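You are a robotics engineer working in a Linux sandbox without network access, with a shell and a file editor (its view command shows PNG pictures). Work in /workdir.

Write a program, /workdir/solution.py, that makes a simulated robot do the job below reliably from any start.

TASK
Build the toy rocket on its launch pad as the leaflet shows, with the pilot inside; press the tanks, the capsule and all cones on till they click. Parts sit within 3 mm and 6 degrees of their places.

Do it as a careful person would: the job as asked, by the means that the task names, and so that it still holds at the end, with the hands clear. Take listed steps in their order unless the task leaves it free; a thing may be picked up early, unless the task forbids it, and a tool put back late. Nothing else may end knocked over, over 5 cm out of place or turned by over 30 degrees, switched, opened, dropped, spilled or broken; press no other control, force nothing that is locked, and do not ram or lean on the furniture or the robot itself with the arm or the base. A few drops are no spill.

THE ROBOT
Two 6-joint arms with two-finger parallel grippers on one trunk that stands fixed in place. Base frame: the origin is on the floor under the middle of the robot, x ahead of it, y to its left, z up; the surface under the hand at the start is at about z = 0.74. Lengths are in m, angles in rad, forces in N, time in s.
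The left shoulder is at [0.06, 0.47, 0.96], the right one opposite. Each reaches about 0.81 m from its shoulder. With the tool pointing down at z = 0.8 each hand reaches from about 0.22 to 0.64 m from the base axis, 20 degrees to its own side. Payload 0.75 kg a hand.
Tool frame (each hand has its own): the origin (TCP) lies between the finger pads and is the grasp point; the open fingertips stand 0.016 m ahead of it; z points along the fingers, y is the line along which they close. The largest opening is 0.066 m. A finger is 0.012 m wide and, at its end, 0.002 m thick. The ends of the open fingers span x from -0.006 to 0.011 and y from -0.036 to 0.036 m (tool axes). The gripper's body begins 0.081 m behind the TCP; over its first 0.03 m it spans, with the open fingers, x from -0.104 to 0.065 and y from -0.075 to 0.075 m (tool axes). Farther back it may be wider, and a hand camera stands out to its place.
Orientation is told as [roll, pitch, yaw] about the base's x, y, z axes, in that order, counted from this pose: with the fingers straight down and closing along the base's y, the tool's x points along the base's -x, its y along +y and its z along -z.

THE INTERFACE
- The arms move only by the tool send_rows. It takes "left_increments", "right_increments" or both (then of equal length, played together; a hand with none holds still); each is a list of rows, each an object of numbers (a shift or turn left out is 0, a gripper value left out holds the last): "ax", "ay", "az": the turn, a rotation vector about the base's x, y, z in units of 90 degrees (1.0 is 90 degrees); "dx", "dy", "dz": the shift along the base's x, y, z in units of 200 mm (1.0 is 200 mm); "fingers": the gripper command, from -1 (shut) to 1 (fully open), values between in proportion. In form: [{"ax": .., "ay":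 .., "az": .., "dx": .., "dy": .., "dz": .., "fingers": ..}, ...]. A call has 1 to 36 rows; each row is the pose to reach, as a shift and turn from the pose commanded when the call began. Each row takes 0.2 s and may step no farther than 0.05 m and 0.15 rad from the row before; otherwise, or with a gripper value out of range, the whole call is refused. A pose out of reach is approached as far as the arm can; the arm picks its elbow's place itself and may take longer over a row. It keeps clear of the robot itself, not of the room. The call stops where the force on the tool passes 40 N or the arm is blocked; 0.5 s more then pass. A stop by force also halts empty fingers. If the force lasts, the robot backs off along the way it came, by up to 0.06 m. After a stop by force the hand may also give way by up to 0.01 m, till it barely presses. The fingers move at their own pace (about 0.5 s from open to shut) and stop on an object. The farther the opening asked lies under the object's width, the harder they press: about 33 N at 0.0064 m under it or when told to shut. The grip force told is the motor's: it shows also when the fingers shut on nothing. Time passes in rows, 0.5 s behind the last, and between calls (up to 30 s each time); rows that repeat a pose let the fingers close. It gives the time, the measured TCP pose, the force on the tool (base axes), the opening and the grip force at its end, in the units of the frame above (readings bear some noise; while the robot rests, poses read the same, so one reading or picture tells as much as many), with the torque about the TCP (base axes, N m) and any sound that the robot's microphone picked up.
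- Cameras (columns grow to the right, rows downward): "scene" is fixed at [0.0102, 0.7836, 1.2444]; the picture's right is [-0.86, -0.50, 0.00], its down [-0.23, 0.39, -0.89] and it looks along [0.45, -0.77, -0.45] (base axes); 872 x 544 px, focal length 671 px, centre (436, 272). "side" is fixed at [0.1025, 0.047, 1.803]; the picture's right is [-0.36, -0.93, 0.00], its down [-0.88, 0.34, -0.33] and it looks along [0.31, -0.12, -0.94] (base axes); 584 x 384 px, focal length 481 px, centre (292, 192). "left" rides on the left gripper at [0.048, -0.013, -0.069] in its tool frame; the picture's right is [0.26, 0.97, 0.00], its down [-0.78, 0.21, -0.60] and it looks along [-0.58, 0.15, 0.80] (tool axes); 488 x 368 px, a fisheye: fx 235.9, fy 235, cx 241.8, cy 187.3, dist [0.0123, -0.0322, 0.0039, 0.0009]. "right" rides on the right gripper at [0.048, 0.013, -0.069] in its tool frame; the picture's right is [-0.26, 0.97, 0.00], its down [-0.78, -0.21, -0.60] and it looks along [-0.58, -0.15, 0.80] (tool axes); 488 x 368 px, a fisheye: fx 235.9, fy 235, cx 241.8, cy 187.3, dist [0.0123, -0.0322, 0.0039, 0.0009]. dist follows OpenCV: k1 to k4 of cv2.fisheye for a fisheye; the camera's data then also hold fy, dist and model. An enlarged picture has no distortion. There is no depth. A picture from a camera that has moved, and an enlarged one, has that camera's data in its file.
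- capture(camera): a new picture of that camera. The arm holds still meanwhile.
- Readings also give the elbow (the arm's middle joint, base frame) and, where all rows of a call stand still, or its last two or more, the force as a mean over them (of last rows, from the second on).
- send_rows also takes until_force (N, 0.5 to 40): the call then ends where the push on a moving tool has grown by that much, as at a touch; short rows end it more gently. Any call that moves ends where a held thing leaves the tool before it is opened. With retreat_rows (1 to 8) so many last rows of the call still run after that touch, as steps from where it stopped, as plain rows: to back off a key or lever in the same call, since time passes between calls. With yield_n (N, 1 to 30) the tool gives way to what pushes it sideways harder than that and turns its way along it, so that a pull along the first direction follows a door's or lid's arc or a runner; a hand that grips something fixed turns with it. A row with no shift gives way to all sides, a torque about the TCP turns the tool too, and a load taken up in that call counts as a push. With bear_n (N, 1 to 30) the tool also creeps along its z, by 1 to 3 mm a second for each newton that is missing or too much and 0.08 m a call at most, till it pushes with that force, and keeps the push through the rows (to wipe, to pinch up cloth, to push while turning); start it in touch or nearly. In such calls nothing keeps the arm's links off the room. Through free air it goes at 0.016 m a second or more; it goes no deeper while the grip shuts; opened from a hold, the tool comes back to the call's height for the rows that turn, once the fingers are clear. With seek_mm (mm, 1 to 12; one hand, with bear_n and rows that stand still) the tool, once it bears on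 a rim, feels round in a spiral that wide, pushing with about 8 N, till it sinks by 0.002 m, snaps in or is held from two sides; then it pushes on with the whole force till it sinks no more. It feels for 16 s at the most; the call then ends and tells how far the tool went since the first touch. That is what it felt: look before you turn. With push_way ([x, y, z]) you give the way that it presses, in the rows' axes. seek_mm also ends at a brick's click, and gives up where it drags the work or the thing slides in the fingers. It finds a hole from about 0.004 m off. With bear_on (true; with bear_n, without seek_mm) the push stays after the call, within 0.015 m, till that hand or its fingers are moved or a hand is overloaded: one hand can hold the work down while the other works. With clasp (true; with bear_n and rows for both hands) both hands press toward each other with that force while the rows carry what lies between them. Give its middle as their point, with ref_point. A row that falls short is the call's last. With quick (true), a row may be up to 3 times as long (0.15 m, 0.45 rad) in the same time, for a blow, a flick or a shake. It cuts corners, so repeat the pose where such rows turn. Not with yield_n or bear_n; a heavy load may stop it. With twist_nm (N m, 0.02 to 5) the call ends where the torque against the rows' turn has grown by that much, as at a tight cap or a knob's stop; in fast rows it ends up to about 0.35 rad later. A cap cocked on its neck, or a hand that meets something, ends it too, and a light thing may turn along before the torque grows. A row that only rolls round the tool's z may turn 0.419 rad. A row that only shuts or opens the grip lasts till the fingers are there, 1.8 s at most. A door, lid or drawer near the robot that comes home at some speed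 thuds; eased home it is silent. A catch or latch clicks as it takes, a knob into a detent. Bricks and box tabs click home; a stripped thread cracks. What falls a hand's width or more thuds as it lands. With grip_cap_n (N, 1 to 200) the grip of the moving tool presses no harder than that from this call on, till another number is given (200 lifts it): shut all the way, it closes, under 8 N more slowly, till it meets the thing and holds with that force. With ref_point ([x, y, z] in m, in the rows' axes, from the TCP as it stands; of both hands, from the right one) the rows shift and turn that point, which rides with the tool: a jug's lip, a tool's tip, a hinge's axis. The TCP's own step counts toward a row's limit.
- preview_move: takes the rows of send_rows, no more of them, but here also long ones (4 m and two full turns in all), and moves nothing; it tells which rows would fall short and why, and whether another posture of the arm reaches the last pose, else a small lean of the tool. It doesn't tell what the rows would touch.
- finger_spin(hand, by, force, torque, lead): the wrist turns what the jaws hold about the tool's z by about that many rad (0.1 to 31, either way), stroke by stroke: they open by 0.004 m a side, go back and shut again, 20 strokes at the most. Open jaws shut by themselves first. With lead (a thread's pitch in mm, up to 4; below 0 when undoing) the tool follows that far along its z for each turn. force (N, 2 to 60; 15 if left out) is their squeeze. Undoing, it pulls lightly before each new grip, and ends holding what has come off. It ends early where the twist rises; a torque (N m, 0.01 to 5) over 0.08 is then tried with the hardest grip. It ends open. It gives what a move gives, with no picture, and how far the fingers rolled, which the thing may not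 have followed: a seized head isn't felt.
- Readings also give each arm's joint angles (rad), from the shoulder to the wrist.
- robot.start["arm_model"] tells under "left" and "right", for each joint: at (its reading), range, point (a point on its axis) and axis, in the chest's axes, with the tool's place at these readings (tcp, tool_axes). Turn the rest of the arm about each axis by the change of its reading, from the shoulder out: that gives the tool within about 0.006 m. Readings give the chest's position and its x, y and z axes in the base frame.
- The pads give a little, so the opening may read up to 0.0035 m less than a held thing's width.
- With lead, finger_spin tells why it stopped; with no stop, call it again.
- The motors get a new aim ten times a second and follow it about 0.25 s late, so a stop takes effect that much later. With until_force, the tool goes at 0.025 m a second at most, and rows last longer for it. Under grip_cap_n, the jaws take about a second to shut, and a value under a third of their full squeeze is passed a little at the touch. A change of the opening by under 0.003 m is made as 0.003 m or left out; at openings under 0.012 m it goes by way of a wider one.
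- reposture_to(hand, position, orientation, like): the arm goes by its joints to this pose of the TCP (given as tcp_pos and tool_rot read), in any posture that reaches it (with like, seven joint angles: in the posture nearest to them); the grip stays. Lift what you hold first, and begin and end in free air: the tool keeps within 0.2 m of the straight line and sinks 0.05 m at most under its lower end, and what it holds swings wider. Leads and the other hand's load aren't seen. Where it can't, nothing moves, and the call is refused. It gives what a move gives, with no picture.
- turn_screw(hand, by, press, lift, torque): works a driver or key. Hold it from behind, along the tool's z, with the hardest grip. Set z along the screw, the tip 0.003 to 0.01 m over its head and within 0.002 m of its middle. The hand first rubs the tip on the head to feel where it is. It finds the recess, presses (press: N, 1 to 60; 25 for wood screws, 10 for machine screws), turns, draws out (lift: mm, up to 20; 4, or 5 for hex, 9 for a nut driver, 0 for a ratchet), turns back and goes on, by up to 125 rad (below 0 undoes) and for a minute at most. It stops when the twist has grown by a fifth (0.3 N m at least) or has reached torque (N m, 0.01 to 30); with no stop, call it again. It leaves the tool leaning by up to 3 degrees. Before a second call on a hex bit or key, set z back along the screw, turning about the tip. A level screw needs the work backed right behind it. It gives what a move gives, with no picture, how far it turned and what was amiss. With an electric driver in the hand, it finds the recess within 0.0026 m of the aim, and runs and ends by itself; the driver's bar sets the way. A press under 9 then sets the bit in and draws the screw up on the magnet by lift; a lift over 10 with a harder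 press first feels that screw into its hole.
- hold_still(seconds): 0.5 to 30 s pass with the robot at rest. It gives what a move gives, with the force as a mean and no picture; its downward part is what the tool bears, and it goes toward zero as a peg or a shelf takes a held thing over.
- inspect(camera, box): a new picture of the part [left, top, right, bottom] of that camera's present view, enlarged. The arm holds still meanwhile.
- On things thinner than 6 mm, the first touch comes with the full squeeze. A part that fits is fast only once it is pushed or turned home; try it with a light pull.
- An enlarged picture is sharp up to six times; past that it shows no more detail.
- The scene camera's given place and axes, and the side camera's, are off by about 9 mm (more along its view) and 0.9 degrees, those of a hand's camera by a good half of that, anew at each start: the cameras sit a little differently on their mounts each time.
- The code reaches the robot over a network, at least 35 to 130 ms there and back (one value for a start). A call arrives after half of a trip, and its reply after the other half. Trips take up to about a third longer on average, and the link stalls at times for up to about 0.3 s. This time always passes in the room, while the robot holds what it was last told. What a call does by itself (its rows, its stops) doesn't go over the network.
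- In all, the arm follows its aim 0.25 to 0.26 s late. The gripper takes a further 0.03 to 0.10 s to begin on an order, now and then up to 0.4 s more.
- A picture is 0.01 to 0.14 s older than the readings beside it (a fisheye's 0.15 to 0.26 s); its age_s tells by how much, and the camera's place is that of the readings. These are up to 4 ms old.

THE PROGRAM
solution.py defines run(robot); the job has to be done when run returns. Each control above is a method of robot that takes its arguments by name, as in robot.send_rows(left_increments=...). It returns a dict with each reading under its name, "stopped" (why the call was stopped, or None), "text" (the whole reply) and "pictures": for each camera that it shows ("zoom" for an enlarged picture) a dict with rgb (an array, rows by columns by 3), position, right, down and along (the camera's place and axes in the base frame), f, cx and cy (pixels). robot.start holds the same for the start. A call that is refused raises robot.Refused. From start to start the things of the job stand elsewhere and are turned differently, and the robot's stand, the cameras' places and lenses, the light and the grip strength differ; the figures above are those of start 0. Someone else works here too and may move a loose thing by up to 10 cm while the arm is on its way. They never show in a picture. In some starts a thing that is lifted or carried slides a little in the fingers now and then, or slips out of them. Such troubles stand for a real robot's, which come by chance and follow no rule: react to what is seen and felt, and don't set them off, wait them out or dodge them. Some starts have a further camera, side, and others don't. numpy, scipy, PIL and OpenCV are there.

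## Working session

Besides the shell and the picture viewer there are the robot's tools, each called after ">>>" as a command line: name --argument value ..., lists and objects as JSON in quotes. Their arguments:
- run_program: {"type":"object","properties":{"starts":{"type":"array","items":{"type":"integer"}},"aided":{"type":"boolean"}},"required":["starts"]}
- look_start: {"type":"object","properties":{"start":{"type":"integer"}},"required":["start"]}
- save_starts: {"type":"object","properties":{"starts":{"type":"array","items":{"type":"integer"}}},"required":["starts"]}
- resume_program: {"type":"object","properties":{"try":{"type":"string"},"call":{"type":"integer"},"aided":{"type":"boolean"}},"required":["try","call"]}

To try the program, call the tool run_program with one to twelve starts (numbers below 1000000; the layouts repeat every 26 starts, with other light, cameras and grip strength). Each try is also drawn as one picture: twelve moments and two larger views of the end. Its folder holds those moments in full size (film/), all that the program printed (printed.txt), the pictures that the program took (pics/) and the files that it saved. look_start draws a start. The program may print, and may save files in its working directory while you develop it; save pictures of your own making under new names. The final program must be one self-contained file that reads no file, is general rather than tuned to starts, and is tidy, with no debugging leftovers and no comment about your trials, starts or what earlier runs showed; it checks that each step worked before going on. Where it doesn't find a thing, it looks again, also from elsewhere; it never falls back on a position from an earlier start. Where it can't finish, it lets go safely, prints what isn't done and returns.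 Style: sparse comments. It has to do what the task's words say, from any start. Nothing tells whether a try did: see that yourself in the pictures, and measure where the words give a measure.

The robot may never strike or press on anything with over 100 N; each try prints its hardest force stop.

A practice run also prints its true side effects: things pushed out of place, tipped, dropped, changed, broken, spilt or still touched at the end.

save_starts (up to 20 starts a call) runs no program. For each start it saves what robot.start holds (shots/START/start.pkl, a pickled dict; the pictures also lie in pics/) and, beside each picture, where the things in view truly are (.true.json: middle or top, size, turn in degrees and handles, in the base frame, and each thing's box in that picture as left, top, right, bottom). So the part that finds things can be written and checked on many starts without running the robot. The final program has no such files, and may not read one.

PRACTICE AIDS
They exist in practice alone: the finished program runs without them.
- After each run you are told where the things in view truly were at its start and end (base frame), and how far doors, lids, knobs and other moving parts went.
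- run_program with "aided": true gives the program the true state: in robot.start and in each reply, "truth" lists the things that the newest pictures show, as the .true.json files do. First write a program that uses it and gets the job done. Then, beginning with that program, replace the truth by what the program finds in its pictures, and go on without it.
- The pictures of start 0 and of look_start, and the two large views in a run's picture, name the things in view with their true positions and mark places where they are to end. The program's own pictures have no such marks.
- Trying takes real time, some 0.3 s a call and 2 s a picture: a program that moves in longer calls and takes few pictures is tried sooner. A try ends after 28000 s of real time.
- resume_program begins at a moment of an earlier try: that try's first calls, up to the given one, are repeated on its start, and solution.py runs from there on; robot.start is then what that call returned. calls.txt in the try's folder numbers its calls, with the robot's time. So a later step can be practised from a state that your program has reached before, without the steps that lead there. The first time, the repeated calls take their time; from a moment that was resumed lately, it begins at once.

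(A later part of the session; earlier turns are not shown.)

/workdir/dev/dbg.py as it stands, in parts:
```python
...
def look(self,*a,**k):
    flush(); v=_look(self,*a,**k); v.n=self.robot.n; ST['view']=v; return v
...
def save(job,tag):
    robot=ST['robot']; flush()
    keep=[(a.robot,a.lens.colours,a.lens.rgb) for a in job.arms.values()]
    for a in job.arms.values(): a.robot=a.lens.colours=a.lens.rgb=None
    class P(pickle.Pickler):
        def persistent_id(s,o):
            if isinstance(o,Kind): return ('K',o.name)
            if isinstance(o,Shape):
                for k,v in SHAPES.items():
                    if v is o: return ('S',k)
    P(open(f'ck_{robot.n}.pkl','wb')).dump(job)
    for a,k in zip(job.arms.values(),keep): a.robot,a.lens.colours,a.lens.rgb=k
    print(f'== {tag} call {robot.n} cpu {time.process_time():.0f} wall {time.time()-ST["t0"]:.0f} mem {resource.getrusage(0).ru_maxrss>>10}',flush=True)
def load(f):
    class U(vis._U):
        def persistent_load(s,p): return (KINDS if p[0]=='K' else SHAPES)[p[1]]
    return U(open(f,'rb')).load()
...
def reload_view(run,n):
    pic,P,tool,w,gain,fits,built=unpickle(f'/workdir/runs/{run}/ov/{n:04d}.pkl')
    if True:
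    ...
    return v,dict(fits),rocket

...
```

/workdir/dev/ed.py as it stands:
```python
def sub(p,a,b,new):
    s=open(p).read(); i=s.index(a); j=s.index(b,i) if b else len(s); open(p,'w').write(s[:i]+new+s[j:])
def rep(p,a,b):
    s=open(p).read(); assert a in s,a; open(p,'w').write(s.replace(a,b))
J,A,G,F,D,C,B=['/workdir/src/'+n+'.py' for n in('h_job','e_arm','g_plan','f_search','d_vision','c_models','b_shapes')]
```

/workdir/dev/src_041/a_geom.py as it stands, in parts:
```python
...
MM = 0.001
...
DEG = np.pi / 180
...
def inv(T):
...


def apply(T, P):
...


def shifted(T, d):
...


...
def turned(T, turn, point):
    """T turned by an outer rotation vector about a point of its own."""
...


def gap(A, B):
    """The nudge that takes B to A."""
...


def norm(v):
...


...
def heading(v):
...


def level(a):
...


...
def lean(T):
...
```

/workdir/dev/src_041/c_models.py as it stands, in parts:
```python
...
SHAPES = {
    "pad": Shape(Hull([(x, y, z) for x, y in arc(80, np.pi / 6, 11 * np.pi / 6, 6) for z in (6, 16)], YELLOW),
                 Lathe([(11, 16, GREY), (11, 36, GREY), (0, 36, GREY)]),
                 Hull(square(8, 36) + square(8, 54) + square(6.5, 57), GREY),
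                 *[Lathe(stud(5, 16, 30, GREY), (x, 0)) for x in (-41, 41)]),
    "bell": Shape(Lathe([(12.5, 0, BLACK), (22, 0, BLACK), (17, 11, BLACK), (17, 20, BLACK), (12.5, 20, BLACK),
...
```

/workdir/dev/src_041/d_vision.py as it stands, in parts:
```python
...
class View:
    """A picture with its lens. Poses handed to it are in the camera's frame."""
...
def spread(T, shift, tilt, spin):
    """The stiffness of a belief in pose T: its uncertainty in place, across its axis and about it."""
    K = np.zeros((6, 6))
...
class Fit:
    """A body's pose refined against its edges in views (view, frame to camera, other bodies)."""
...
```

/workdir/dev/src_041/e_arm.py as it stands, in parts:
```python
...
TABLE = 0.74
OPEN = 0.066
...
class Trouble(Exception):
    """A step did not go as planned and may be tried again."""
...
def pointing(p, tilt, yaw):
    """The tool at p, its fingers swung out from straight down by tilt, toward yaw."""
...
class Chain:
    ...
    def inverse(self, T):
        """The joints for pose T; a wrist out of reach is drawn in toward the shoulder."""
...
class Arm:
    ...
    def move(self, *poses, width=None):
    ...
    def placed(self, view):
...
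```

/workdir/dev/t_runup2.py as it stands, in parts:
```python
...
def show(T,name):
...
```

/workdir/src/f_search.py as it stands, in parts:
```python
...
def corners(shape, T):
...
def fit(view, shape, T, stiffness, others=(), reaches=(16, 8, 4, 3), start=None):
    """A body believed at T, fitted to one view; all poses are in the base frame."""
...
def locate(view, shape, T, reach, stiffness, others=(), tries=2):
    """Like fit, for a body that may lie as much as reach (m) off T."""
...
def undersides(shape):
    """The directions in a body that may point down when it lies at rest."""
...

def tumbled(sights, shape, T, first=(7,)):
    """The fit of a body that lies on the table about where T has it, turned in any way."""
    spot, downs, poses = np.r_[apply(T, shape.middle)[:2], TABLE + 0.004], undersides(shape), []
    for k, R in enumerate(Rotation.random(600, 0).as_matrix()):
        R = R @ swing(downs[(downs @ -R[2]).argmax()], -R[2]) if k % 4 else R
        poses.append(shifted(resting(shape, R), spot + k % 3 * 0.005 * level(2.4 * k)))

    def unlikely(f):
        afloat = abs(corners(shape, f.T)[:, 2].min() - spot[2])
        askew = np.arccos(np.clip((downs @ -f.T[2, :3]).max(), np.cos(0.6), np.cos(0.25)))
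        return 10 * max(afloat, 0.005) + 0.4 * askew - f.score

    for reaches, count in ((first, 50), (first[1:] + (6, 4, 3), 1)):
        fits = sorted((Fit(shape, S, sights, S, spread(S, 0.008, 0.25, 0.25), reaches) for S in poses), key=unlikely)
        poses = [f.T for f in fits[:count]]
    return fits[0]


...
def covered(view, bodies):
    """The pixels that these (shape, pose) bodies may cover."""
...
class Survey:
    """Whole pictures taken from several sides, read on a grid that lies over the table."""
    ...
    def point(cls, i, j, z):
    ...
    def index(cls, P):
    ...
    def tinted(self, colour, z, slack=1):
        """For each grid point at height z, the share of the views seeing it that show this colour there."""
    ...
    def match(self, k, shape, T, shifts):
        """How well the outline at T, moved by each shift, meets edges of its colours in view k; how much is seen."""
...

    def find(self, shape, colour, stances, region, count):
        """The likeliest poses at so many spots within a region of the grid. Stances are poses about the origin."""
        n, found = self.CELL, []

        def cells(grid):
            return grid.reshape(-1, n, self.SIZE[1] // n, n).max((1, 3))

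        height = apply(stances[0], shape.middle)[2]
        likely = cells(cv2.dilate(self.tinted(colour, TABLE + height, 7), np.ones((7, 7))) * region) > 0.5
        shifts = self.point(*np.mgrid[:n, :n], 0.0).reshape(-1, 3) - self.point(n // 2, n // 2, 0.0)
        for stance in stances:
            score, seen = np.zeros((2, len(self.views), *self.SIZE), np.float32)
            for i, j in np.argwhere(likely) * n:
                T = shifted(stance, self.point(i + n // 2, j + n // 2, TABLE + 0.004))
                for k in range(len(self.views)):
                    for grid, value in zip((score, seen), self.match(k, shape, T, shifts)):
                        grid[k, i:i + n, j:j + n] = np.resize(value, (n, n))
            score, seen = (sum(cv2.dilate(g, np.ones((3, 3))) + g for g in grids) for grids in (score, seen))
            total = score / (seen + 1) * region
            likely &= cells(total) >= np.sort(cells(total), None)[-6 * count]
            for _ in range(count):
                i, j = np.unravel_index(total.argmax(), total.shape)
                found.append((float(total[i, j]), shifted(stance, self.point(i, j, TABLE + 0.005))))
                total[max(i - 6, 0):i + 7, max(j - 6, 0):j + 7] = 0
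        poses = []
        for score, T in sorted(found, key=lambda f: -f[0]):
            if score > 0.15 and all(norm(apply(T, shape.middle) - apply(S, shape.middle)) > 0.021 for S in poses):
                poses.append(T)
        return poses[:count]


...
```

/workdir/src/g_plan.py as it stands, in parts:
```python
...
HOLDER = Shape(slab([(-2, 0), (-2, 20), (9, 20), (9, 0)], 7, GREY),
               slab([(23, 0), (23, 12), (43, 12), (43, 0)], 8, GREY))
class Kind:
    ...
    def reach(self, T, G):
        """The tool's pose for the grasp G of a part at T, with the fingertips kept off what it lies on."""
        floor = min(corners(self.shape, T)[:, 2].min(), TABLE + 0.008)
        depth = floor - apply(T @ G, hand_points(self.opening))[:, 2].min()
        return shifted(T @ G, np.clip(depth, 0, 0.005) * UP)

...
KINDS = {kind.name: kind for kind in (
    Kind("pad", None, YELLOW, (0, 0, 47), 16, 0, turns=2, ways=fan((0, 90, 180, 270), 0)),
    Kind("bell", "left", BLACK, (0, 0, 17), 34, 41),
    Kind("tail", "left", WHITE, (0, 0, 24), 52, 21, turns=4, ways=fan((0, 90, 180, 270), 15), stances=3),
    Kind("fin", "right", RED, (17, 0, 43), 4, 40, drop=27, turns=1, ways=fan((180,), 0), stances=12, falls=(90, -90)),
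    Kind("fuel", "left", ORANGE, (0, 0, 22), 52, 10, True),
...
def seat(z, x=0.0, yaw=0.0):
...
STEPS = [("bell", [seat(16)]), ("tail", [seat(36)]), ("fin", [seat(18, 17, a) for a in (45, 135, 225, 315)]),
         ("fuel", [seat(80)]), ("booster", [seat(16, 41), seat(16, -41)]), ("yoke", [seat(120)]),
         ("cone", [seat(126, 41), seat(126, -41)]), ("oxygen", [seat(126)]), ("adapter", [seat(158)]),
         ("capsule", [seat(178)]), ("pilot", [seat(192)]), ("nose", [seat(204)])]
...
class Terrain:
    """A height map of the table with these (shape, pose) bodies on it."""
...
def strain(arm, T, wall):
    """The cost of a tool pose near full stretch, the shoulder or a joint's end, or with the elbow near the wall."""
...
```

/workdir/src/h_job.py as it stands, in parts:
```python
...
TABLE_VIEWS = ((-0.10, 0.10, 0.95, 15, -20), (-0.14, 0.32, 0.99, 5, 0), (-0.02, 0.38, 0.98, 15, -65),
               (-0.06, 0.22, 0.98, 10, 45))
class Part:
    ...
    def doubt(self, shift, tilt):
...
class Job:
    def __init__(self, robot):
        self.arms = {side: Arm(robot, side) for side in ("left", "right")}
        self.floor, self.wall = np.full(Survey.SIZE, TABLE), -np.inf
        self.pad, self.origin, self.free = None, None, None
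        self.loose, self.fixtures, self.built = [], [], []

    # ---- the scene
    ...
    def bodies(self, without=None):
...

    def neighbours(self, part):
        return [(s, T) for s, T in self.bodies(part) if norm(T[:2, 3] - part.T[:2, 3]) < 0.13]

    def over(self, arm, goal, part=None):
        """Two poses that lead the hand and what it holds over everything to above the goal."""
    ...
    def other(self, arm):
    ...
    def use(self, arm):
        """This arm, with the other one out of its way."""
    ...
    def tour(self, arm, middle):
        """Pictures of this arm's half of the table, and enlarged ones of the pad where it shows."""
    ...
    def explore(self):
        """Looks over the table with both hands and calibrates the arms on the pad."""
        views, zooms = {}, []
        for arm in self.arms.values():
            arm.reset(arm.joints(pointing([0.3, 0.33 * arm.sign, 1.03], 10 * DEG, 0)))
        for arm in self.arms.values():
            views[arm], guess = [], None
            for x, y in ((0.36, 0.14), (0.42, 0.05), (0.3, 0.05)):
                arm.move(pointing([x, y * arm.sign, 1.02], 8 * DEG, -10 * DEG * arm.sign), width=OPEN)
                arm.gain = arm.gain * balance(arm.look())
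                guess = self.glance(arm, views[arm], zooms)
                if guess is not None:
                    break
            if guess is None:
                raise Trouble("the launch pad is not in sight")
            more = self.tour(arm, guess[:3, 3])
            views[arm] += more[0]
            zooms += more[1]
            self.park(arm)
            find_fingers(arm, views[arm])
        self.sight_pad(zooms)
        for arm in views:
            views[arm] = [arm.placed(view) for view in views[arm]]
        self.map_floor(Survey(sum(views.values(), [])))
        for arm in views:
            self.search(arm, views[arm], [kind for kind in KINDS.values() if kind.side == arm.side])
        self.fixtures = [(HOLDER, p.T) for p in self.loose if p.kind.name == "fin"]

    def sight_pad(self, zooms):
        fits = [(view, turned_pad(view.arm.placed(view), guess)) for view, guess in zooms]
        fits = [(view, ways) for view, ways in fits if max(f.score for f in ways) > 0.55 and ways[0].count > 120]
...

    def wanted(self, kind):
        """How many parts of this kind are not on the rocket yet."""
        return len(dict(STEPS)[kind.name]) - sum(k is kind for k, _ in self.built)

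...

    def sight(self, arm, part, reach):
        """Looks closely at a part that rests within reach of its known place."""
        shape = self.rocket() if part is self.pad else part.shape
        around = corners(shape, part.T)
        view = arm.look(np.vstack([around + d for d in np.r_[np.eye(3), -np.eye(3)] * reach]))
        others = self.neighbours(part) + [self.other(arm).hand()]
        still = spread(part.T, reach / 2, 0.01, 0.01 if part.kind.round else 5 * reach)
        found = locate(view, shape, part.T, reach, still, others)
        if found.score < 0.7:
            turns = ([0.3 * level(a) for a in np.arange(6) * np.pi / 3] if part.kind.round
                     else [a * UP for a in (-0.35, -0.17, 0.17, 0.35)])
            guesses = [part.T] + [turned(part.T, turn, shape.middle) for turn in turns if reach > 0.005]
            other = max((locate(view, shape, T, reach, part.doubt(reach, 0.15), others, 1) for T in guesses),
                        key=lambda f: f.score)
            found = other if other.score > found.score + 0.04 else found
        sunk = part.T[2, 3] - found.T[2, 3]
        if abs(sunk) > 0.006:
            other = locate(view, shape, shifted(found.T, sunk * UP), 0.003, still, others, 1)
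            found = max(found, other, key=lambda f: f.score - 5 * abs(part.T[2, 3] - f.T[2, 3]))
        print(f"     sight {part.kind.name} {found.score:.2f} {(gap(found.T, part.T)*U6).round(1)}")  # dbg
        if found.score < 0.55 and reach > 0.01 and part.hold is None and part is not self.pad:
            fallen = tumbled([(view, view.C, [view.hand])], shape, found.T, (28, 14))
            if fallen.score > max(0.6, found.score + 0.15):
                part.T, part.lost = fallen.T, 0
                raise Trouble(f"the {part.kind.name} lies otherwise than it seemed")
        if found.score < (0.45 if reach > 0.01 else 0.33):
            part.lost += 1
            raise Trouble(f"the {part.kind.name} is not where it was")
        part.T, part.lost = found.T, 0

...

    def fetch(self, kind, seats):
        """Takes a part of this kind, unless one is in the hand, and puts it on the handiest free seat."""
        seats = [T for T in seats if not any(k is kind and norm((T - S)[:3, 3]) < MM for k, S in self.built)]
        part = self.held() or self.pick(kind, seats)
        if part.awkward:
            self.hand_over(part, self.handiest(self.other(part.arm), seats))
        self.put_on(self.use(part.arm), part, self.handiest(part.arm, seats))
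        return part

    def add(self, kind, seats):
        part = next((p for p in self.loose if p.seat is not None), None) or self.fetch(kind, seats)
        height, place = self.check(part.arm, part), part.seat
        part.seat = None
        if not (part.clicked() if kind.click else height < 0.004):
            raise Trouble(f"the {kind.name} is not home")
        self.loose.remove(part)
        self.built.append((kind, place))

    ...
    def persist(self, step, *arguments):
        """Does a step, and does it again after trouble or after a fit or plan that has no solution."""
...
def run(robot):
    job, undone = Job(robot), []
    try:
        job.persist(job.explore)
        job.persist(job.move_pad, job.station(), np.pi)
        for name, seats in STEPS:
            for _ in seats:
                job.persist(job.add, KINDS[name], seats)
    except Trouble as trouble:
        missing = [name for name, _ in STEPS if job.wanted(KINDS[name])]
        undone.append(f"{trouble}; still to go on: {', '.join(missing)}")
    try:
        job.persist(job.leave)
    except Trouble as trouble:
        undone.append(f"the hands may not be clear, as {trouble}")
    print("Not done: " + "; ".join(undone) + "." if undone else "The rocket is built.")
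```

View /workdir/runs/042_start20/film.png

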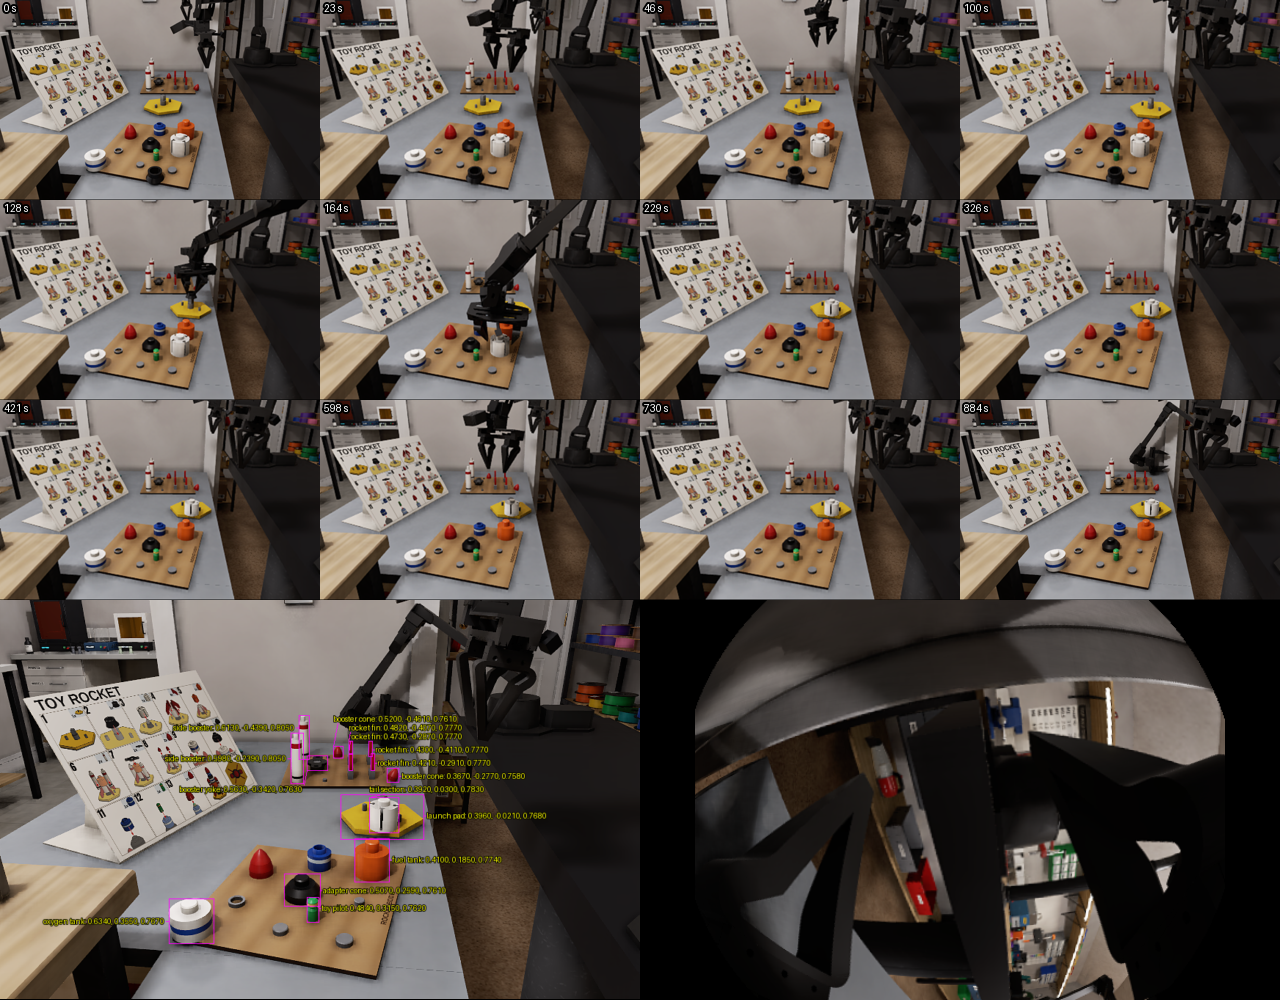

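```bash
cd /workdir/dev; cat vis.py | head -40; cat t_fall.py | head -30; nproc; cat > /tmp/t1.py <<'E'
import sys; sys.path.insert(0,'/workdir/dev')
from dbg import *
def flips(shape,T):
    return [turned(T,np.pi*T[:3,:3]@level(a),shape.middle) for a in (0,np.pi/4)]
for run,name,lo,hi in (('042_start43','tail',92,200),('042_start27','pilot',590,700),('042_start16','oxygen',505,560),('042_start20','tail',60,95),('042_start27','adapter',500,540)):
    for f in sorted(glob.glob(f'/workdir/runs/{run}/ov/*.pkl')):
        n=int(os.path.basename(f)[:4])
        if not lo<=n<=hi: continue
        v,fits,_=reload_view(run,n)
        if name not in fits or v.dist is not None: continue
        shape=SHAPES[name]; T=fits[name]; out=[]
        for k,S in enumerate([T]+flips(shape,T)[:1]):
            g=max((locate(v,shape,shifted(S,d*S[:3,2]),0.012,spread(S,0.012,0.15,0.15)) for d in (-.008,0,.008)),key=lambda f:f.score)
            out.append(f'lean {lean(g.T)/DEG:4.0f} z {apply(g.T,shape.middle)[2]:.3f} s {g.score:.2f} n {g.count:4.0f} ev {g.count*(g.score-.4):5.0f}')
        print(run,n,' | '.join(out),flush=True)
E
timeout 550 python /tmp/t1.py
```

```text
import os,pickle,sys,time,glob,json
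for _p in sorted(glob.glob(os.environ.get('SRC','/workdir/src')+'/*.py')): exec(compile(open(_p).read(),_p,'exec'))
np.set_printoptions(precision=4,suppress=True,linewidth=200,legacy='1.25')
def draw(view,bodies,k=2,others=(),gamma=0.7):
    im=cv2.resize(np.clip(255*(view.rgb/255)**gamma,0,255).astype('u1')[...,::-1],None,fx=k,fy=k,interpolation=cv2.INTER_CUBIC).copy()
    for i,(s,T) in enumerate(bodies):
        l=Outline(view,s,T,[b for j,b in enumerate(bodies) if j!=i]+list(others),pixels=5)
        for p,st in zip(l.uv,l.strong):
            cv2.circle(im,tuple(np.round(((p+0.5)*k-0.5)*16).astype(int)),12,(0,255,0) if st else (255,0,255),-1,cv2.LINE_AA,4)
    return im
sys.path.insert(0,'/workdir')
from mont import mont
U6=np.array([1e3]*3+[1/DEG]*3)
class _U(pickle.Unpickler):
    def find_class(s,m,n): return globals()[n] if n in globals() and m in('vis','solution','__main__','program') else super().find_class(m,n)
def unpickle(f): return _U(open(f,'rb')).load()
def review(picture,arm,q,width):
    v=View(picture,arm.gain); v.arm,v.q,v.width=arm,q,width; return arm.placed(v)
class Landmark: pass
from dbg import *
def pictures(run,side,last=4,skip=0):
    fs=sorted(glob.glob(f'/workdir/runs/{run}/pics/*_{side}.json'),key=lambda f:int(os.path.basename(f).split('_')[0]))
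    out=[]
    for f in fs[len(fs)-last-skip:len(fs)-skip]:
        j=json.load(open(f)); j['rgb']=cv2.imread(f[:-4]+'png')[...,::-1].copy(); out.append(j)
    return out
def case(run,side='right',skip=0):
    job=load(sorted(glob.glob(f'/workdir/runs/{run}/ck_*.pkl'),key=lambda f:int(f.split('_')[-1][:-4]))[-1]); arm=job.arms[side]; vs=[]
    for pic in pictures(run,side,4,skip):
        v=View(pic,arm.gain); v.q=arm.chain.inverse(v.told@inv(arm.mount)); v.arm,v.width=arm,OPEN; vs.append(arm.placed(v))
    return job,arm,vs
def crops(vs,shape,T,r=45,k=4):
    out=[]
    for v in vs:
        im=draw(v,[(shape,v.C@T)],k=k,others=[(v.hand[0],v.C@v.hand[1])]); u,w=(v.project(apply(v.C@T,shape.middle)[None])[0]*k).astype(int)
        out.append(np.pad(im,((2*r*k,)*2,(2*r*k,)*2,(0,0)))[max(w+r*k,0):,max(u+r*k,0):][:2*r*k,:2*r*k])
    return np.hstack([cv2.resize(o,(360,360)) if o.size else np.zeros((360,360,3),'u1') for o in out])
if __name__=='__main__':
  rows=[]
  for run,skip in (('030_start44',0),('029_start17',0)):
    job,arm,vs=case(run,skip=skip)
    print(json.load(open(sorted(glob.glob(f'/workdir/runs/{run}/pics/*.json'))[-1])).keys(), len(vs))
    kind=KINDS['fin']; shape=kind.shape; sv=Survey(vs); grid=Survey.grid(0.)
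    x,y,_=np.moveaxis(grid-job.origin,-1,0)
    region=(np.abs(x+.04)<.25)&(np.abs(y*arm.sign-.29)<.27)
    for p,r in [(job.pad,.075)]+[(p,.02) for p in job.loose if p.kind is not kind]: region&=np.linalg.norm((grid-p.middle())[...,:2],axis=-1)>r
    st=[pose(about_z(h)@rot([s*np.pi/2,0,0]),[0,0,.008])@pose(None,-shape.middle) for h in np.arange(12)*30*DEG for s in(-1,1)]
    t=time.time(); c=sv.find(shape,kind.colour,st,region,4); print(time.time()-t,[apply(T,shape.middle).round(3) for T in c])
    views=[(v,v.C,[v.hand]) for v in vs]
2
042_start43 109 lean  169 z 0.768 s 0.76 n  288 ev   104 | lean   11 z 0.778 s 0.74 n  368 ev   124
042_start43 111 lean  169 z 0.768 s 0.78 n  478 ev   180 | lean   11 z 0.778 s 0.76 n  578 ev   209
042_start43 117 lean  169 z 0.768 s 0.78 n  398 ev   152 | lean   11 z 0.778 s 0.77 n  491 ev   181
042_start43 120 lean  169 z 0.806 s 0.76 n  367 ev   131 | lean   11 z 0.816 s 0.74 n  460 ev   156
042_start43 125 lean   54 z 0.975 s 0.50 n  377 ev    38 | lean  126 z 0.969 s 0.57 n  334 ev    57
042_start43 127 lean   54 z 0.975 s 0.48 n  573 ev    47 | lean  126 z 0.969 s 0.56 n  468 ev    76
042_start43 133 lean   54 z 0.976 s 0.48 n  561 ev    43 | lean  126 z 0.970 s 0.56 n  457 ev    73
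042_start43 140 lean    0 z 0.839 s 0.58 n  448 ev    80 | lean  180 z 0.829 s 0.63 n  358 ev    84
042_start43 142 lean    1 z 0.834 s 0.56 n  448 ev    71 | lean  180 z 0.824 s 0.63 n  358 ev    81
042_start43 144 lean    1 z 0.834 s 0.56 n  449 ev    70 | lean  179 z 0.824 s 0.62 n  358 ev    80
042_start43 146 lean    0 z 0.834 s 0.56 n  448 ev    71 | lean  180 z 0.824 s 0.62 n  359 ev    80
042_start43 148 lean    0 z 0.834 s 0.57 n  449 ev    78 | lean  180 z 0.824 s 0.62 n  352 ev    79
042_start43 150 lean    0 z 0.834 s 0.56 n  448 ev    70 | lean  180 z 0.824 s 0.62 n  357 ev    78
042_start43 152 lean    1 z 0.834 s 0.57 n  446 ev    76 | lean  179 z 0.824 s 0.62 n  354 ev    78
042_start43 154 lean    0 z 0.834 s 0.56 n  447 ev    73 | lean  180 z 0.824 s 0.61 n  356 ev    76
042_start43 156 lean    0 z 0.834 s 0.54 n  447 ev    63 | lean  180 z 0.824 s 0.59 n  356 ev    68
042_start43 159 lean    1 z 0.834 s 0.58 n  446 ev    80 | lean  179 z 0.824 s 0.63 n  349 ev    80
042_start43 161 lean    0 z 0.834 s 0.57 n  438 ev    73 | lean  180 z 0.824 s 0.63 n  349 ev    80
042_start43 163 lean    0 z 0.833 s 0.57 n  439 ev    73 | lean  180 z 0.823 s 0.62 n  348 ev    77
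042_start43 165 lean    1 z 0.834 s 0.56 n  445 ev    72 | lean  179 z 0.824 s 0.63 n  349 ev    81
042_start43 167 lean    1 z 0.833 s 0.57 n  426 ev    74 | lean  179 z 0.823 s 0.64 n  346 ev    84
042_start43 169 lean    1 z 0.833 s 0.55 n  422 ev    65 | lean  179 z 0.823 s 0.62 n  345 ev    76
042_start43 173 lean    1 z 0.833 s 0.68 n  298 ev    82 | lean  179 z 0.823 s 0.70 n  293 ev    88
042_start43 177 lean    3 z 0.844 s 0.61 n  335 ev    70 | lean  178 z 0.833 s 0.62 n  322 ev    70
042_start43 195 lean   74 z 0.769 s 0.52 n  362 ev    43 | lean  106 z 0.772 s 0.44 n  315 ev    12
042_start43 197 lean   70 z 0.772 s 0.47 n  494 ev    36 | lean  110 z 0.770 s 0.39 n  489 ev    -5
042_start43 199 lean   63 z 0.784 s 0.47 n  631 ev    47 | lean  117 z 0.779 s 0.40 n  617 ev    -2
042_start27 604 lean  160 z 0.753 s 0.85 n  102 ev    46 | lean   20 z 0.757 s 0.79 n  131 ev    52
042_start27 606 lean  157 z 0.753 s 0.69 n  213 ev    63 | lean   22 z 0.756 s 0.64 n  238 ev    56
042_start27 608 lean  157 z 0.751 s 0.46 n  191 ev    11 | lean   28 z 0.753 s 0.52 n  271 ev    32
042_start27 610 lean  149 z 0.755 s 0.54 n  267 ev    39 | lean   26 z 0.755 s 0.42 n  269 ev     5
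042_start27 616 lean  155 z 0.753 s 0.27 n  355 ev   -48 | lean   24 z 0.757 s 0.23 n  446 ev   -78
042_start27 627 lean  158 z 0.754 s 0.85 n   87 ev    39 | lean   20 z 0.758 s 0.79 n  133 ev    52
042_start27 629 lean  160 z 0.750 s 0.40 n   93 ev     0 | lean    0 z 0.760 s 0.63 n  425 ev    97
042_start27 631 lean  156 z 0.755 s 0.33 n  142 ev    -9 | lean   28 z 0.762 s 0.41 n  286 ev     4
042_start27 642 lean  159 z 0.754 s 0.85 n   97 ev    44 | lean   20 z 0.758 s 0.79 n  133 ev    51
042_start27 644 lean  162 z 0.750 s 0.50 n  149 ev    15 | lean   22 z 0.756 s 0.65 n  226 ev    56
042_start27 646 lean  153 z 0.753 s 0.46 n  286 ev    17 | lean   24 z 0.750 s 0.38 n  260 ev    -6
042_start27 657 lean  158 z 0.754 s 0.85 n   82 ev    37 | lean   20 z 0.757 s 0.79 n  132 ev    51
042_start27 659 lean  161 z 0.750 s 0.53 n  156 ev    21 | lean   23 z 0.756 s 0.63 n  232 ev    52
042_start27 661 lean  153 z 0.758 s 0.45 n  242 ev    13 | lean   30 z 0.753 s 0.49 n  276 ev    24
042_start27 667 lean  158 z 0.751 s 0.26 n  328 ev   -46 | lean   25 z 0.762 s 0.26 n  427 ev   -59
042_start27 678 lean  158 z 0.754 s 0.85 n   70 ev    31 | lean   20 z 0.757 s 0.79 n  134 ev    53
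042_start27 680 lean  152 z 0.751 s 0.62 n  264 ev    58 | lean   27 z 0.753 s 0.54 n  263 ev    38
042_start27 682 lean  148 z 0.749 s 0.58 n  282 ev    51 | lean   30 z 0.750 s 0.51 n  269 ev    31
042_start27 684 lean  150 z 0.757 s 0.51 n  271 ev    30 | lean   33 z 0.748 s 0.52 n  255 ev    30
042_start27 690 lean  143 z 0.755 s 0.41 n  253 ev     1 | lean   42 z 0.767 s 0.33 n  289 ev   -21
042_start16 506 lean    0 z 0.768 s 0.74 n  571 ev   193 | lean  180 z 0.758 s 0.69 n  476 ev   137
042_start16 524 lean  146 z 0.761 s 0.59 n  145 ev    28 | lean   21 z 0.764 s 0.55 n  212 ev    32
042_start16 526 lean  144 z 0.761 s 0.47 n  233 ev    16 | lean   42 z 0.759 s 0.34 n  328 ev   -20
042_start16 528 lean  152 z 0.758 s 0.45 n  256 ev    13 | lean   27 z 0.767 s 0.36 n  330 ev   -12
042_start16 534 lean  139 z 0.764 s 0.35 n  321 ev   -16 | lean   44 z 0.757 s 0.30 n  341 ev   -34
042_start16 537 lean  180 z 0.794 s 0.74 n  411 ev   139 | lean    0 z 0.804 s 0.77 n  498 ev   184
042_start16 542 lean   36 z 1.062 s 0.64 n  170 ev    41 | lean  144 z 1.054 s 0.74 n  123 ev    42
042_start16 544 lean   23 z 1.063 s 0.62 n  445 ev    98 | lean  157 z 1.055 s 0.72 n  352 ev   111
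042_start16 546 lean   23 z 1.063 s 0.64 n  491 ev   115 | lean  157 z 1.053 s 0.73 n  385 ev   128
042_start16 552 lean   23 z 1.061 s 0.64 n  515 ev   122 | lean  157 z 1.052 s 0.75 n  427 ev   147
042_start16 558 lean    0 z 0.936 s 0.66 n  369 ev    96 | lean  180 z 0.926 s 0.77 n  299 ev   110
042_start20 79 lean    0 z 0.773 s 0.75 n  400 ev   142 | lean  180 z 0.763 s 0.77 n  347 ev   127
042_start20 81 lean    0 z 0.773 s 0.75 n  639 ev   225 | lean  180 z 0.763 s 0.75 n  519 ev   184
042_start20 83 lean    0 z 0.773 s 0.75 n  628 ev   221 | lean  180 z 0.763 s 0.75 n  505 ev   179
042_start20 89 lean    0 z 0.773 s 0.70 n  601 ev   180 | lean  180 z 0.763 s 0.65 n  502 ev   124
042_start27 502 lean    0 z 0.762 s 0.72 n  415 ev   132 | lean  177 z 0.743 s 0.44 n  276 ev    12
042_start27 520 lean   11 z 0.765 s 0.67 n  265 ev    73 | lean  170 z 0.747 s 0.54 n  152 ev    21
042_start27 522 lean   11 z 0.766 s 0.63 n  424 ev    99 | lean  170 z 0.748 s 0.47 n  254 ev    17
042_start27 528 lean   11 z 0.766 s 0.69 n  410 ev   120 | lean  167 z 0.749 s 0.36 n  257 ev    -9
042_start27 532 lean    1 z 0.936 s 0.80 n  240 ev    95 | lean  178 z 0.920 s 0.65 n  144 ev    35
042_start27 534 lean    0 z 0.926 s 0.79 n  238 ev    94 | lean  178 z 0.909 s 0.56 n  142 ev    23
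042_start27 536 lean    0 z 0.927 s 0.79 n  239 ev    94 | lean  175 z 0.923 s 0.44 n  133 ev     6
042_start27 539 lean    0 z 0.915 s 0.78 n  234 ev    89 | lean  178 z 0.899 s 0.60 n  139 ev    27
```

```bash
cd /workdir/dev; rm -rf src_042; cp -r ../src src_042; cat > /tmp/x.py <<'E'
from ed import *
rep(F,'''def tumbled(sights, shape, T, first=(7,)):
    """The fit of a body that lies on the table about where T has it, turned in any way."""
    spot, downs, poses = np.r_[apply(T, shape.middle)[:2], TABLE + 0.004], undersides(shape), []
''','''def tumbled(sights, shape, T, ground, first=(7,)):
    """The fit of a body that lies on the ground about where T has it, turned in any way."""
    middle, downs, poses = apply(T, shape.middle), undersides(shape), []
    spot = np.r_[middle[:2], ground[Survey.index(middle)]]
''')
rep(F,'''        afloat = abs(corners(shape, f.T)[:, 2].min() - spot[2])
''','''        afloat = np.abs(corners(shape, f.T)[:, 2].min() - [spot[2], ground.min()]).min()
''')
rep(F,'''    def find(self, shape, colour, stances, region, count):
        """The likeliest poses at so many spots within a region of the grid. Stances are poses about the origin."""
''','''    def find(self, shape, colour, stances, ground, region, count):
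        """The likeliest poses at so many spots on the ground within a region. Stances are poses about the origin."""
''')
rep(F,"self.tinted(colour, TABLE + height, 7)","self.tinted(colour, ground + height - 0.004, 7)")
rep(F,'''        shifts = self.point(*np.mgrid[:n, :n], 0.0).reshape(-1, 3) - self.point(n // 2, n // 2, 0.0)
''','')
rep(F,'''                T = shifted(stance, self.point(i + n // 2, j + n // 2, TABLE + 0.004))
                for k in range(len(self.views)):
                    for grid, value in zip((score, seen), self.match(k, shape, T, shifts)):
                        grid[k, i:i + n, j:j + n] = np.resize(value, (n, n))
''','''                cell = np.s_[i:i + n, j:j + n]
                spots = self.point(*np.mgrid[cell], ground[cell]).reshape(-1, 3)
                T, shifts = shifted(stance, spots.mean(0)), spots - spots.mean(0)
                for k in range(len(self.views)):
                    for grid, value in zip((score, seen), self.match(k, shape, T, shifts)):
                        grid[k][cell] = np.resize(value, (n, n))
''')
rep(F,"shifted(stance, self.point(i, j, TABLE + 0.005))))","shifted(stance, self.point(i, j, ground[i, j] + MM))))")

rep(J,'''        self.loose, self.fixtures, self.built = [], [], []
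''','''        self.loose, self.fixtures, self.built, self.backdrop = [], [], [], {}
''')
rep(J,'''    def neighbours(self, part):
''','''    def ground(self):
        """The height at which loose things rest, all over the table and on the pad."""
        on_pad = Terrain(self.floor, self.wall, [(SHAPES["pad"], self.pad.T)]).height > self.floor + MM
        return TABLE + 0.004 + 0.012 * on_pad

    def vacant(self, kind):
        """The seats for this kind that are not filled yet."""
        filled = [T for k, T in self.built if k is kind]
        return [seat for seat in dict(STEPS)[kind.name] if all(norm(gap(seat, T)[:3]) > MM for T in filled)]

    def neighbours(self, part):
''')
sub(J,'''    def wanted(self, kind):''','''    def sight(self, arm, part, reach):''','''    def blank(self, views):
        """Takes the colour out of these views wherever a known part may show."""
        parts = self.bodies(self.pad) + [(kind.shape, self.pad.T @ T) for kind, T in self.built]
        for view in views:
            view.colours[covered(view, parts)] = 0
        return views

    def candidates(self, arm, survey, kind, count, region, again):
        """Scored poses for so many parts of a kind; on a second look also for parts that have fallen."""
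        def score(T, views):
            fits = [fit(view, kind.shape, T, Part(kind, T).doubt(0.005, 0.12), (), (5, 4, 3)) for view in views]
            return sum(f.score * f.count for f in fits) / (sum(f.count for f in fits) + 10)

        def mirage(T):
            return max(score(T, self.backdrop.get(arm, ())) - 0.35, 0) + 0.04 * (lean(T) > 2 * DEG)

        ground = self.ground()
        poses = survey.find(kind.shape, kind.colour, kind.stances, ground, region, count + 3)
        if again:
            seeds = poses[:count] + survey.find(kind.shape, kind.colour, kind.fallen, ground, region, count + 2)
            poses += [tumbled(survey.sights, kind.shape, T, ground).T for T in seeds]
            poses += [self.pad.T @ seat for seat in self.vacant(kind)]
            print("     fallen", [(round(score(T, survey.views), 2), round(mirage(T), 2), apply(T, kind.shape.middle).round(3).tolist(), round(lean(T) / DEG)) for T in poses])  # dbg
        return [(score(T, survey.views) - mirage(T), T) for T in poses]

    def search(self, arm, views, kinds, again=False):
        """Finds the parts of these kinds that are not known, and shares the likely spots out among them."""
        self.loose = [p for p in self.loose if not p.lost]
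        survey, grid = Survey(self.blank(views) if again else views), Survey.grid(0.0)
        x, y, _ = np.moveaxis(grid - self.origin, -1, 0)
        region = (np.abs(x + 0.04) < 0.25) & (np.abs(y * arm.sign - 0.29) < 0.27 + 0.06 * again)
        region &= (self.floor < TABLE + 0.1) & (grid[..., 1] > self.wall) & ((x < 0.11) | (np.abs(y) > 0.12))
        for part, radius in [(self.pad, 0.075 * (not again))] + [(p, 0.02) for p in self.loose]:
            region &= np.linalg.norm((grid - part.middle())[..., :2], axis=-1) > radius
        kinds = [k for k in kinds for _ in range(len(self.vacant(k)) - sum(p.kind is k for p in self.loose))]
        hits = [(score, Part(kind, T, arm.side)) for kind in dict.fromkeys(kinds)
                for score, T in self.candidates(arm, survey, kind, kinds.count(kind), region, again)]
        spots, found = [], []
        for score, part in sorted(hits, key=lambda h: -h[0]):
            spot = next((s for at, s in spots if norm((at - part.middle())[:2]) < 0.025), None)
            if spot is None:
                spots.append((part.middle(), spot := {}))
            spot.setdefault(part.kind, (score, part))
        table = np.reshape([spot.get(kind, [0])[0] for kind in kinds for _, spot in spots], (len(kinds), len(spots)))
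        for i, j in zip(*linear_sum_assignment(-table ** 2)):
            if table[i, j] > 0.45:
                part = spots[j][1][kinds[i]][1]
                fits = [Fit(part.shape, part.T, survey.sights, part.T, part.doubt(0.005, tilt), (5, 4, 3))
                        for tilt in (0.005, 0.12)]
                part.T = max(fits, key=lambda f: f.score - 0.03 * (lean(f.T) > 2 * DEG)).T
                found.append(part)
        self.loose += found
        return found

    def study(self, arm, part):
        """Settles from close looks on several sides how a part lies that has fallen or was moved."""
        shape, middle, others, views = part.shape, part.middle(), self.neighbours(part), []
        for side in (-0.8, 0, 0.8):
            way = heading(middle - arm.chain.shoulder) + side
            path = self.over(arm, pointing(middle - 0.06 * level(way), 20 * DEG, way))
            if strain(arm, path[-1], self.wall) < 20:
                arm.move(*path, width=OPEN)
                views.append(arm.look(middle + np.r_[np.eye(3), -np.eye(3)] * (shape.radius + 0.008)))

        def judged(T):
            fits = [locate(view, shape, T, 0.006, Part(part.kind, T).doubt(0.006, 0.05), others, 1) for view in views]
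            print(f"       guess {lean(T)/DEG:.0f} {apply(T, shape.middle).round(3)}", [f"{f.score:.2f}/{f.count:.0f}" for f in fits], round(sum(f.count * (f.score - 0.4) for f in fits)))  # dbg
            return sum(f.count * (f.score - 0.4) for f in fits), fits[0].T

        guesses = [tumbled([(view, view.C, [view.hand, *others])], shape, part.T, self.ground(), (28, 14)).T
                   for view in views] + [part.T]
        guesses += [turned(T, np.pi * T[:3, 0], shape.middle) for T in guesses if part.kind.name != "fin"]
        guesses += [shifted(T, middle - apply(T, shape.middle)) for T in part.kind.stances[:3]]
        if views:
            part.T = max(map(judged, guesses), key=lambda option: option[0])[1]

    def known(self, kind):
        """The parts of this kind, after another look over the table if one has got lost or none is known."""
        first = self.arms[kind.side]
        for arm in (first, self.other(first), None):
            parts = [p for p in self.loose if p.kind is kind]
            if parts and not any(p.lost for p in parts):
                return parts
            if arm is not None:
                kinds = [k for k in KINDS.values() if k is kind or k.side == arm.side]
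                for part in self.search(arm, self.tour(self.use(arm), self.origin)[0], kinds, True):
                    self.study(arm, part)
        raise Trouble(f"no {kind.name} is in sight")

''')
rep(J,'''        self.fixtures = [(HOLDER, p.T) for p in self.loose if p.kind.name == "fin"]
''','''        self.fixtures = [(HOLDER, p.T) for p in self.loose if p.kind.name == "fin"]
        if len(self.loose) == sum(len(seats) for _, seats in STEPS):
            self.backdrop = {arm: self.blank(views[arm][-len(TABLE_VIEWS):]) for arm in views}
''')
rep(J,"shape, found.T, (28, 14))","shape, found.T, self.ground(), (28, 14))")
rep(J,'''    def fetch(self, kind, seats):
        """Takes a part of this kind, unless one is in the hand, and puts it on the handiest free seat."""
        seats = [T for T in seats if not any(k is kind and norm((T - S)[:3, 3]) < MM for k, S in self.built)]
''','''    def fetch(self, kind):
        """Takes a part of this kind, unless one is in the hand, and puts it on the handiest free seat."""
        seats = self.vacant(kind)
''')
rep(J,'''    def add(self, kind, seats):
        part = next((p for p in self.loose if p.seat is not None), None) or self.fetch(kind, seats)
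''','''    def add(self, kind):
        part = next((p for p in self.loose if p.seat is not None), None) or self.fetch(kind)
''')
rep(J,"job.persist(job.add, KINDS[name], seats)","job.persist(job.add, KINDS[name])")
rep(J,"if job.wanted(KINDS[name])]","if job.vacant(KINDS[name])]")
rep(G,"TABLE + 0.008)\n        depth","TABLE + 0.017)\n        depth")
rep('/workdir/dev/dbg.py','''    P(open(f'ck_{robot.n}.pkl','wb')).dump(job)
''','''    bd=job.backdrop; job.backdrop={}
    P(open(f'ck_{robot.n}.pkl','wb')).dump(job); job.backdrop=bd
''')
E
PYTHONPATH=. python /tmp/x.py; cd ..; grep -n "wanted\|def turned\|def lean\|def cast\|self.radius\|self.middle" src/*.py; sed -n '/^def turned/,/^$/p' src/a_geom.py; cat dev/wrap.py; df -h /workdir | tail -1
```

```text
src/a_geom.py:61:def turned(T, turn, point):
src/a_geom.py:103:def lean(T):
src/b_shapes.py:32:    def cast(self, eye, rays):
src/b_shapes.py:92:    def cast(self, eye, rays):
src/b_shapes.py:119:    def cast(self, eye, rays):
src/b_shapes.py:153:    def cast(self, eye, rays):
src/b_shapes.py:170:        self.middle = (corners.min(0) + corners.max(0)) / 2
src/b_shapes.py:171:        self.radius = np.linalg.norm(corners - self.middle, axis=1).max()
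src/b_shapes.py:173:    def cast(self, eye, rays):
src/d_vision.py:76:def cast(bodies, rays):
src/f_search.py:91:def turned_pad(view, T):
def turned(T, turn, point):
    """T turned by an outer rotation vector about a point of its own."""
    return pose(rot(turn) @ T[:3, :3], apply(T, point)) @ pose(None, -np.asarray(point))

import re,time
class Logged:
    """dev wrapper: counts calls, prints unusual reply text"""
    STD=re.compile(r'^(clock|left_|right_|chest|(left|right) joints allow|stops so far)')
    def __init__(s,robot,n=0): s.r=robot; s.start=robot.start; s.Refused=robot.Refused; s.n=n; s.t=0; s.quiet=False
    def __getattr__(s,k):
        if k.startswith('__') or k=='r': raise AttributeError(k)
        f=getattr(s.r,k)
        def call(**kw):
            t=time.time(); s.n+=1; r=f(**kw); s.t+=time.time()-t
            if k not in('capture','inspect'):
                x=[l for l in r['text'].split('\n') if l.strip() and not s.STD.match(l)]
                if x: print(f'   [{s.n} {k}]',' | '.join(x)[:300])
            return r
        return call
/dev/vda        252G   19G   63G  24% /
```

```bash
cd /workdir/dev; cat > /tmp/x.py <<'E'
from ed import *
rep(J,'''        guesses += [shifted(T, middle - apply(T, shape.middle)) for T in part.kind.stances[:3]]
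''','')
rep(J,"fits = [locate(view, shape, T, 0.006, Part(part.kind, T).doubt(0.006, 0.05), others, 1) for view in views]","fits = [locate(view, shape, T, 0.012, Part(part.kind, T).doubt(0.01, 0.05), others) for view in views]")
E
PYTHONPATH=. python /tmp/x.py; cat > t_pad1.py <<'E'
from dbg import *
from multiprocessing import Pool
def views(job,run,side,lo,hi):
    arm=job.arms[side]; vs=[]
    for f in sorted(glob.glob(f'/workdir/runs/{run}/pics/*_{side}.json'),key=lambda f:int(os.path.basename(f).split('_')[0])):
        if lo<=int(os.path.basename(f).split('_')[0])<=hi:
            pic=json.load(open(f)); pic['rgb']=cv2.imread(f[:-4]+'png')[...,::-1].copy()
            v=View(pic,arm.gain); v.q=arm.chain.inverse(v.told@inv(arm.mount)); v.arm,v.width=arm,OPEN; vs.append(arm.placed(v))
    return vs
def one(a):
    import io,contextlib
    run,ck,name,side,lo=a
    first=load(sorted(glob.glob(f'/workdir/runs/{run}/ck_*.pkl'),key=lambda f:int(f.split('_')[-1][:-4]))[0])
    job=load(f'/workdir/runs/{run}/ck_{ck}.pkl'); arm=job.arms[side]
    job.backdrop={arm:first.blank(views(first,run,side,1,42)[-4:])}
    kind=KINDS[name]
    for p in job.loose: p.lost=p.kind is kind
    o=io.StringIO(); t=time.time()
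    with contextlib.redirect_stdout(o): r=job.search(arm,views(job,run,side,lo,9999)[:4],[kind],True)
    return f'{a} {time.time()-t:.0f}s '+str([(p.middle().round(3).tolist(),round(lean(p.T)/DEG)) for p in r])+'\n'+o.getvalue()
if __name__=='__main__':
    with Pool(2) as p:
        for r in p.map(one,[('042_start20',77,'tail','left',90),('042_start20',77,'tail','right',90),('042_start43',79,'tail','left',185),('042_start43',79,'tail','left',90)]): print(r)
E
ls ../runs/042_start43/pics | grep -v zoom | grep json | tr '\n' ' '; timeout 560 python t_pad1.py
```

```text
000_left.json 000_right.json 000_scene.json 000_side.json 005_left.json 006_left.json 009_left.json 013_left.json 016_left.json 020_left.json 024_right.json 025_right.json 028_right.json 032_right.json 035_right.json 039_right.json 046_right.json 120_left.json 122_left.json 124_left.json 127_left.json 215_left.json 217_left.json 219_left.json 221_left.json 241_left.json 243_left.json 245_left.json 248_left.json 258_left.json 260_left.json 262_left.json 264_left.json 271_left.json 273_left.json 275_left.json 278_left.json 285_left.json 287_left.json 289_left.json 291_left.json ('042_start20', 77, 'tail', 'left', 90) 48s [([0.387, 0.025, 0.781], 0)]
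     fallen [(0.61, 0.0, [0.387, 0.027, 0.784], 0), (0.32, 0.0, [0.306, -0.066, 0.772], 0), (0.31, 0.0, [0.357, 0.039, 0.784], 0), (0.24, 0.0, [0.33, 0.183, 0.772], 0), (0.64, 0.04, [0.387, 0.025, 0.771], 179), (0.42, 0.04, [0.362, 0.046, 0.781], 87), (0.5, 0.04, [0.3, -0.066, 0.774], 77), (0.64, 0.04, [0.387, 0.025, 0.771], 179), (0.11, 0.0, [0.39, -0.028, 0.801], 0)]

('042_start20', 77, 'tail', 'right', 90) 43s []
     fallen [(0.31, 0.0, [0.267, -0.627, 0.772], 0), (0.32, 0.0, [0.276, -0.603, 0.772], 0), (0.35, 0.0, [0.315, -0.588, 0.772], 0), (0.28, 0.0, [0.315, -0.552, 0.772], 0), (0.37, 0.05, [0.272, -0.622, 0.77], 82), (0.37, 0.05, [0.272, -0.622, 0.77], 82), (0.49, 0.1, [0.279, -0.607, 0.765], 90), (0.32, 0.11, [0.278, -0.577, 0.767], 102), (0.2, 0.0, [0.39, -0.028, 0.801], 0)]

('042_start43', 79, 'tail', 'left', 185) 49s [([0.292, -0.04, 0.774], 82)]
     fallen [(0.31, 0.0, [0.294, -0.039, 0.772], 0), (0.3, 0.0, [0.303, -0.06, 0.772], 0), (0.47, 0.13, [0.648, 0.249, 0.772], 0), (0.41, 0.08, [0.639, 0.201, 0.772], 0), (0.53, 0.04, [0.292, -0.04, 0.774], 82), (0.52, 0.13, [0.643, 0.198, 0.772], 91), (0.61, 0.27, [0.642, 0.25, 0.77], 78), (0.52, 0.04, [0.302, -0.049, 0.776], 83), (0.14, 0.0, [0.389, -0.015, 0.802], 0)]

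('042_start43', 79, 'tail', 'left', 90) 62s [([0.349, 0.247, 0.767], 168)]
     fallen [(0.7, 0.0, [0.348, 0.246, 0.772], 0), (0.32, 0.0, [0.297, -0.045, 0.772], 0), (0.44, 0.1, [0.636, 0.255, 0.772], 0), (0.46, 0.07, [0.636, 0.204, 0.772], 0), (0.74, 0.04, [0.349, 0.247, 0.767], 168), (0.75, 0.04, [0.349, 0.247, 0.767], 168), (0.52, 0.18, [0.633, 0.186, 0.781], 78), (0.6, 0.28, [0.643, 0.25, 0.77], 78), (0.12, 0.0, [0.389, -0.015, 0.802], 0)]
```

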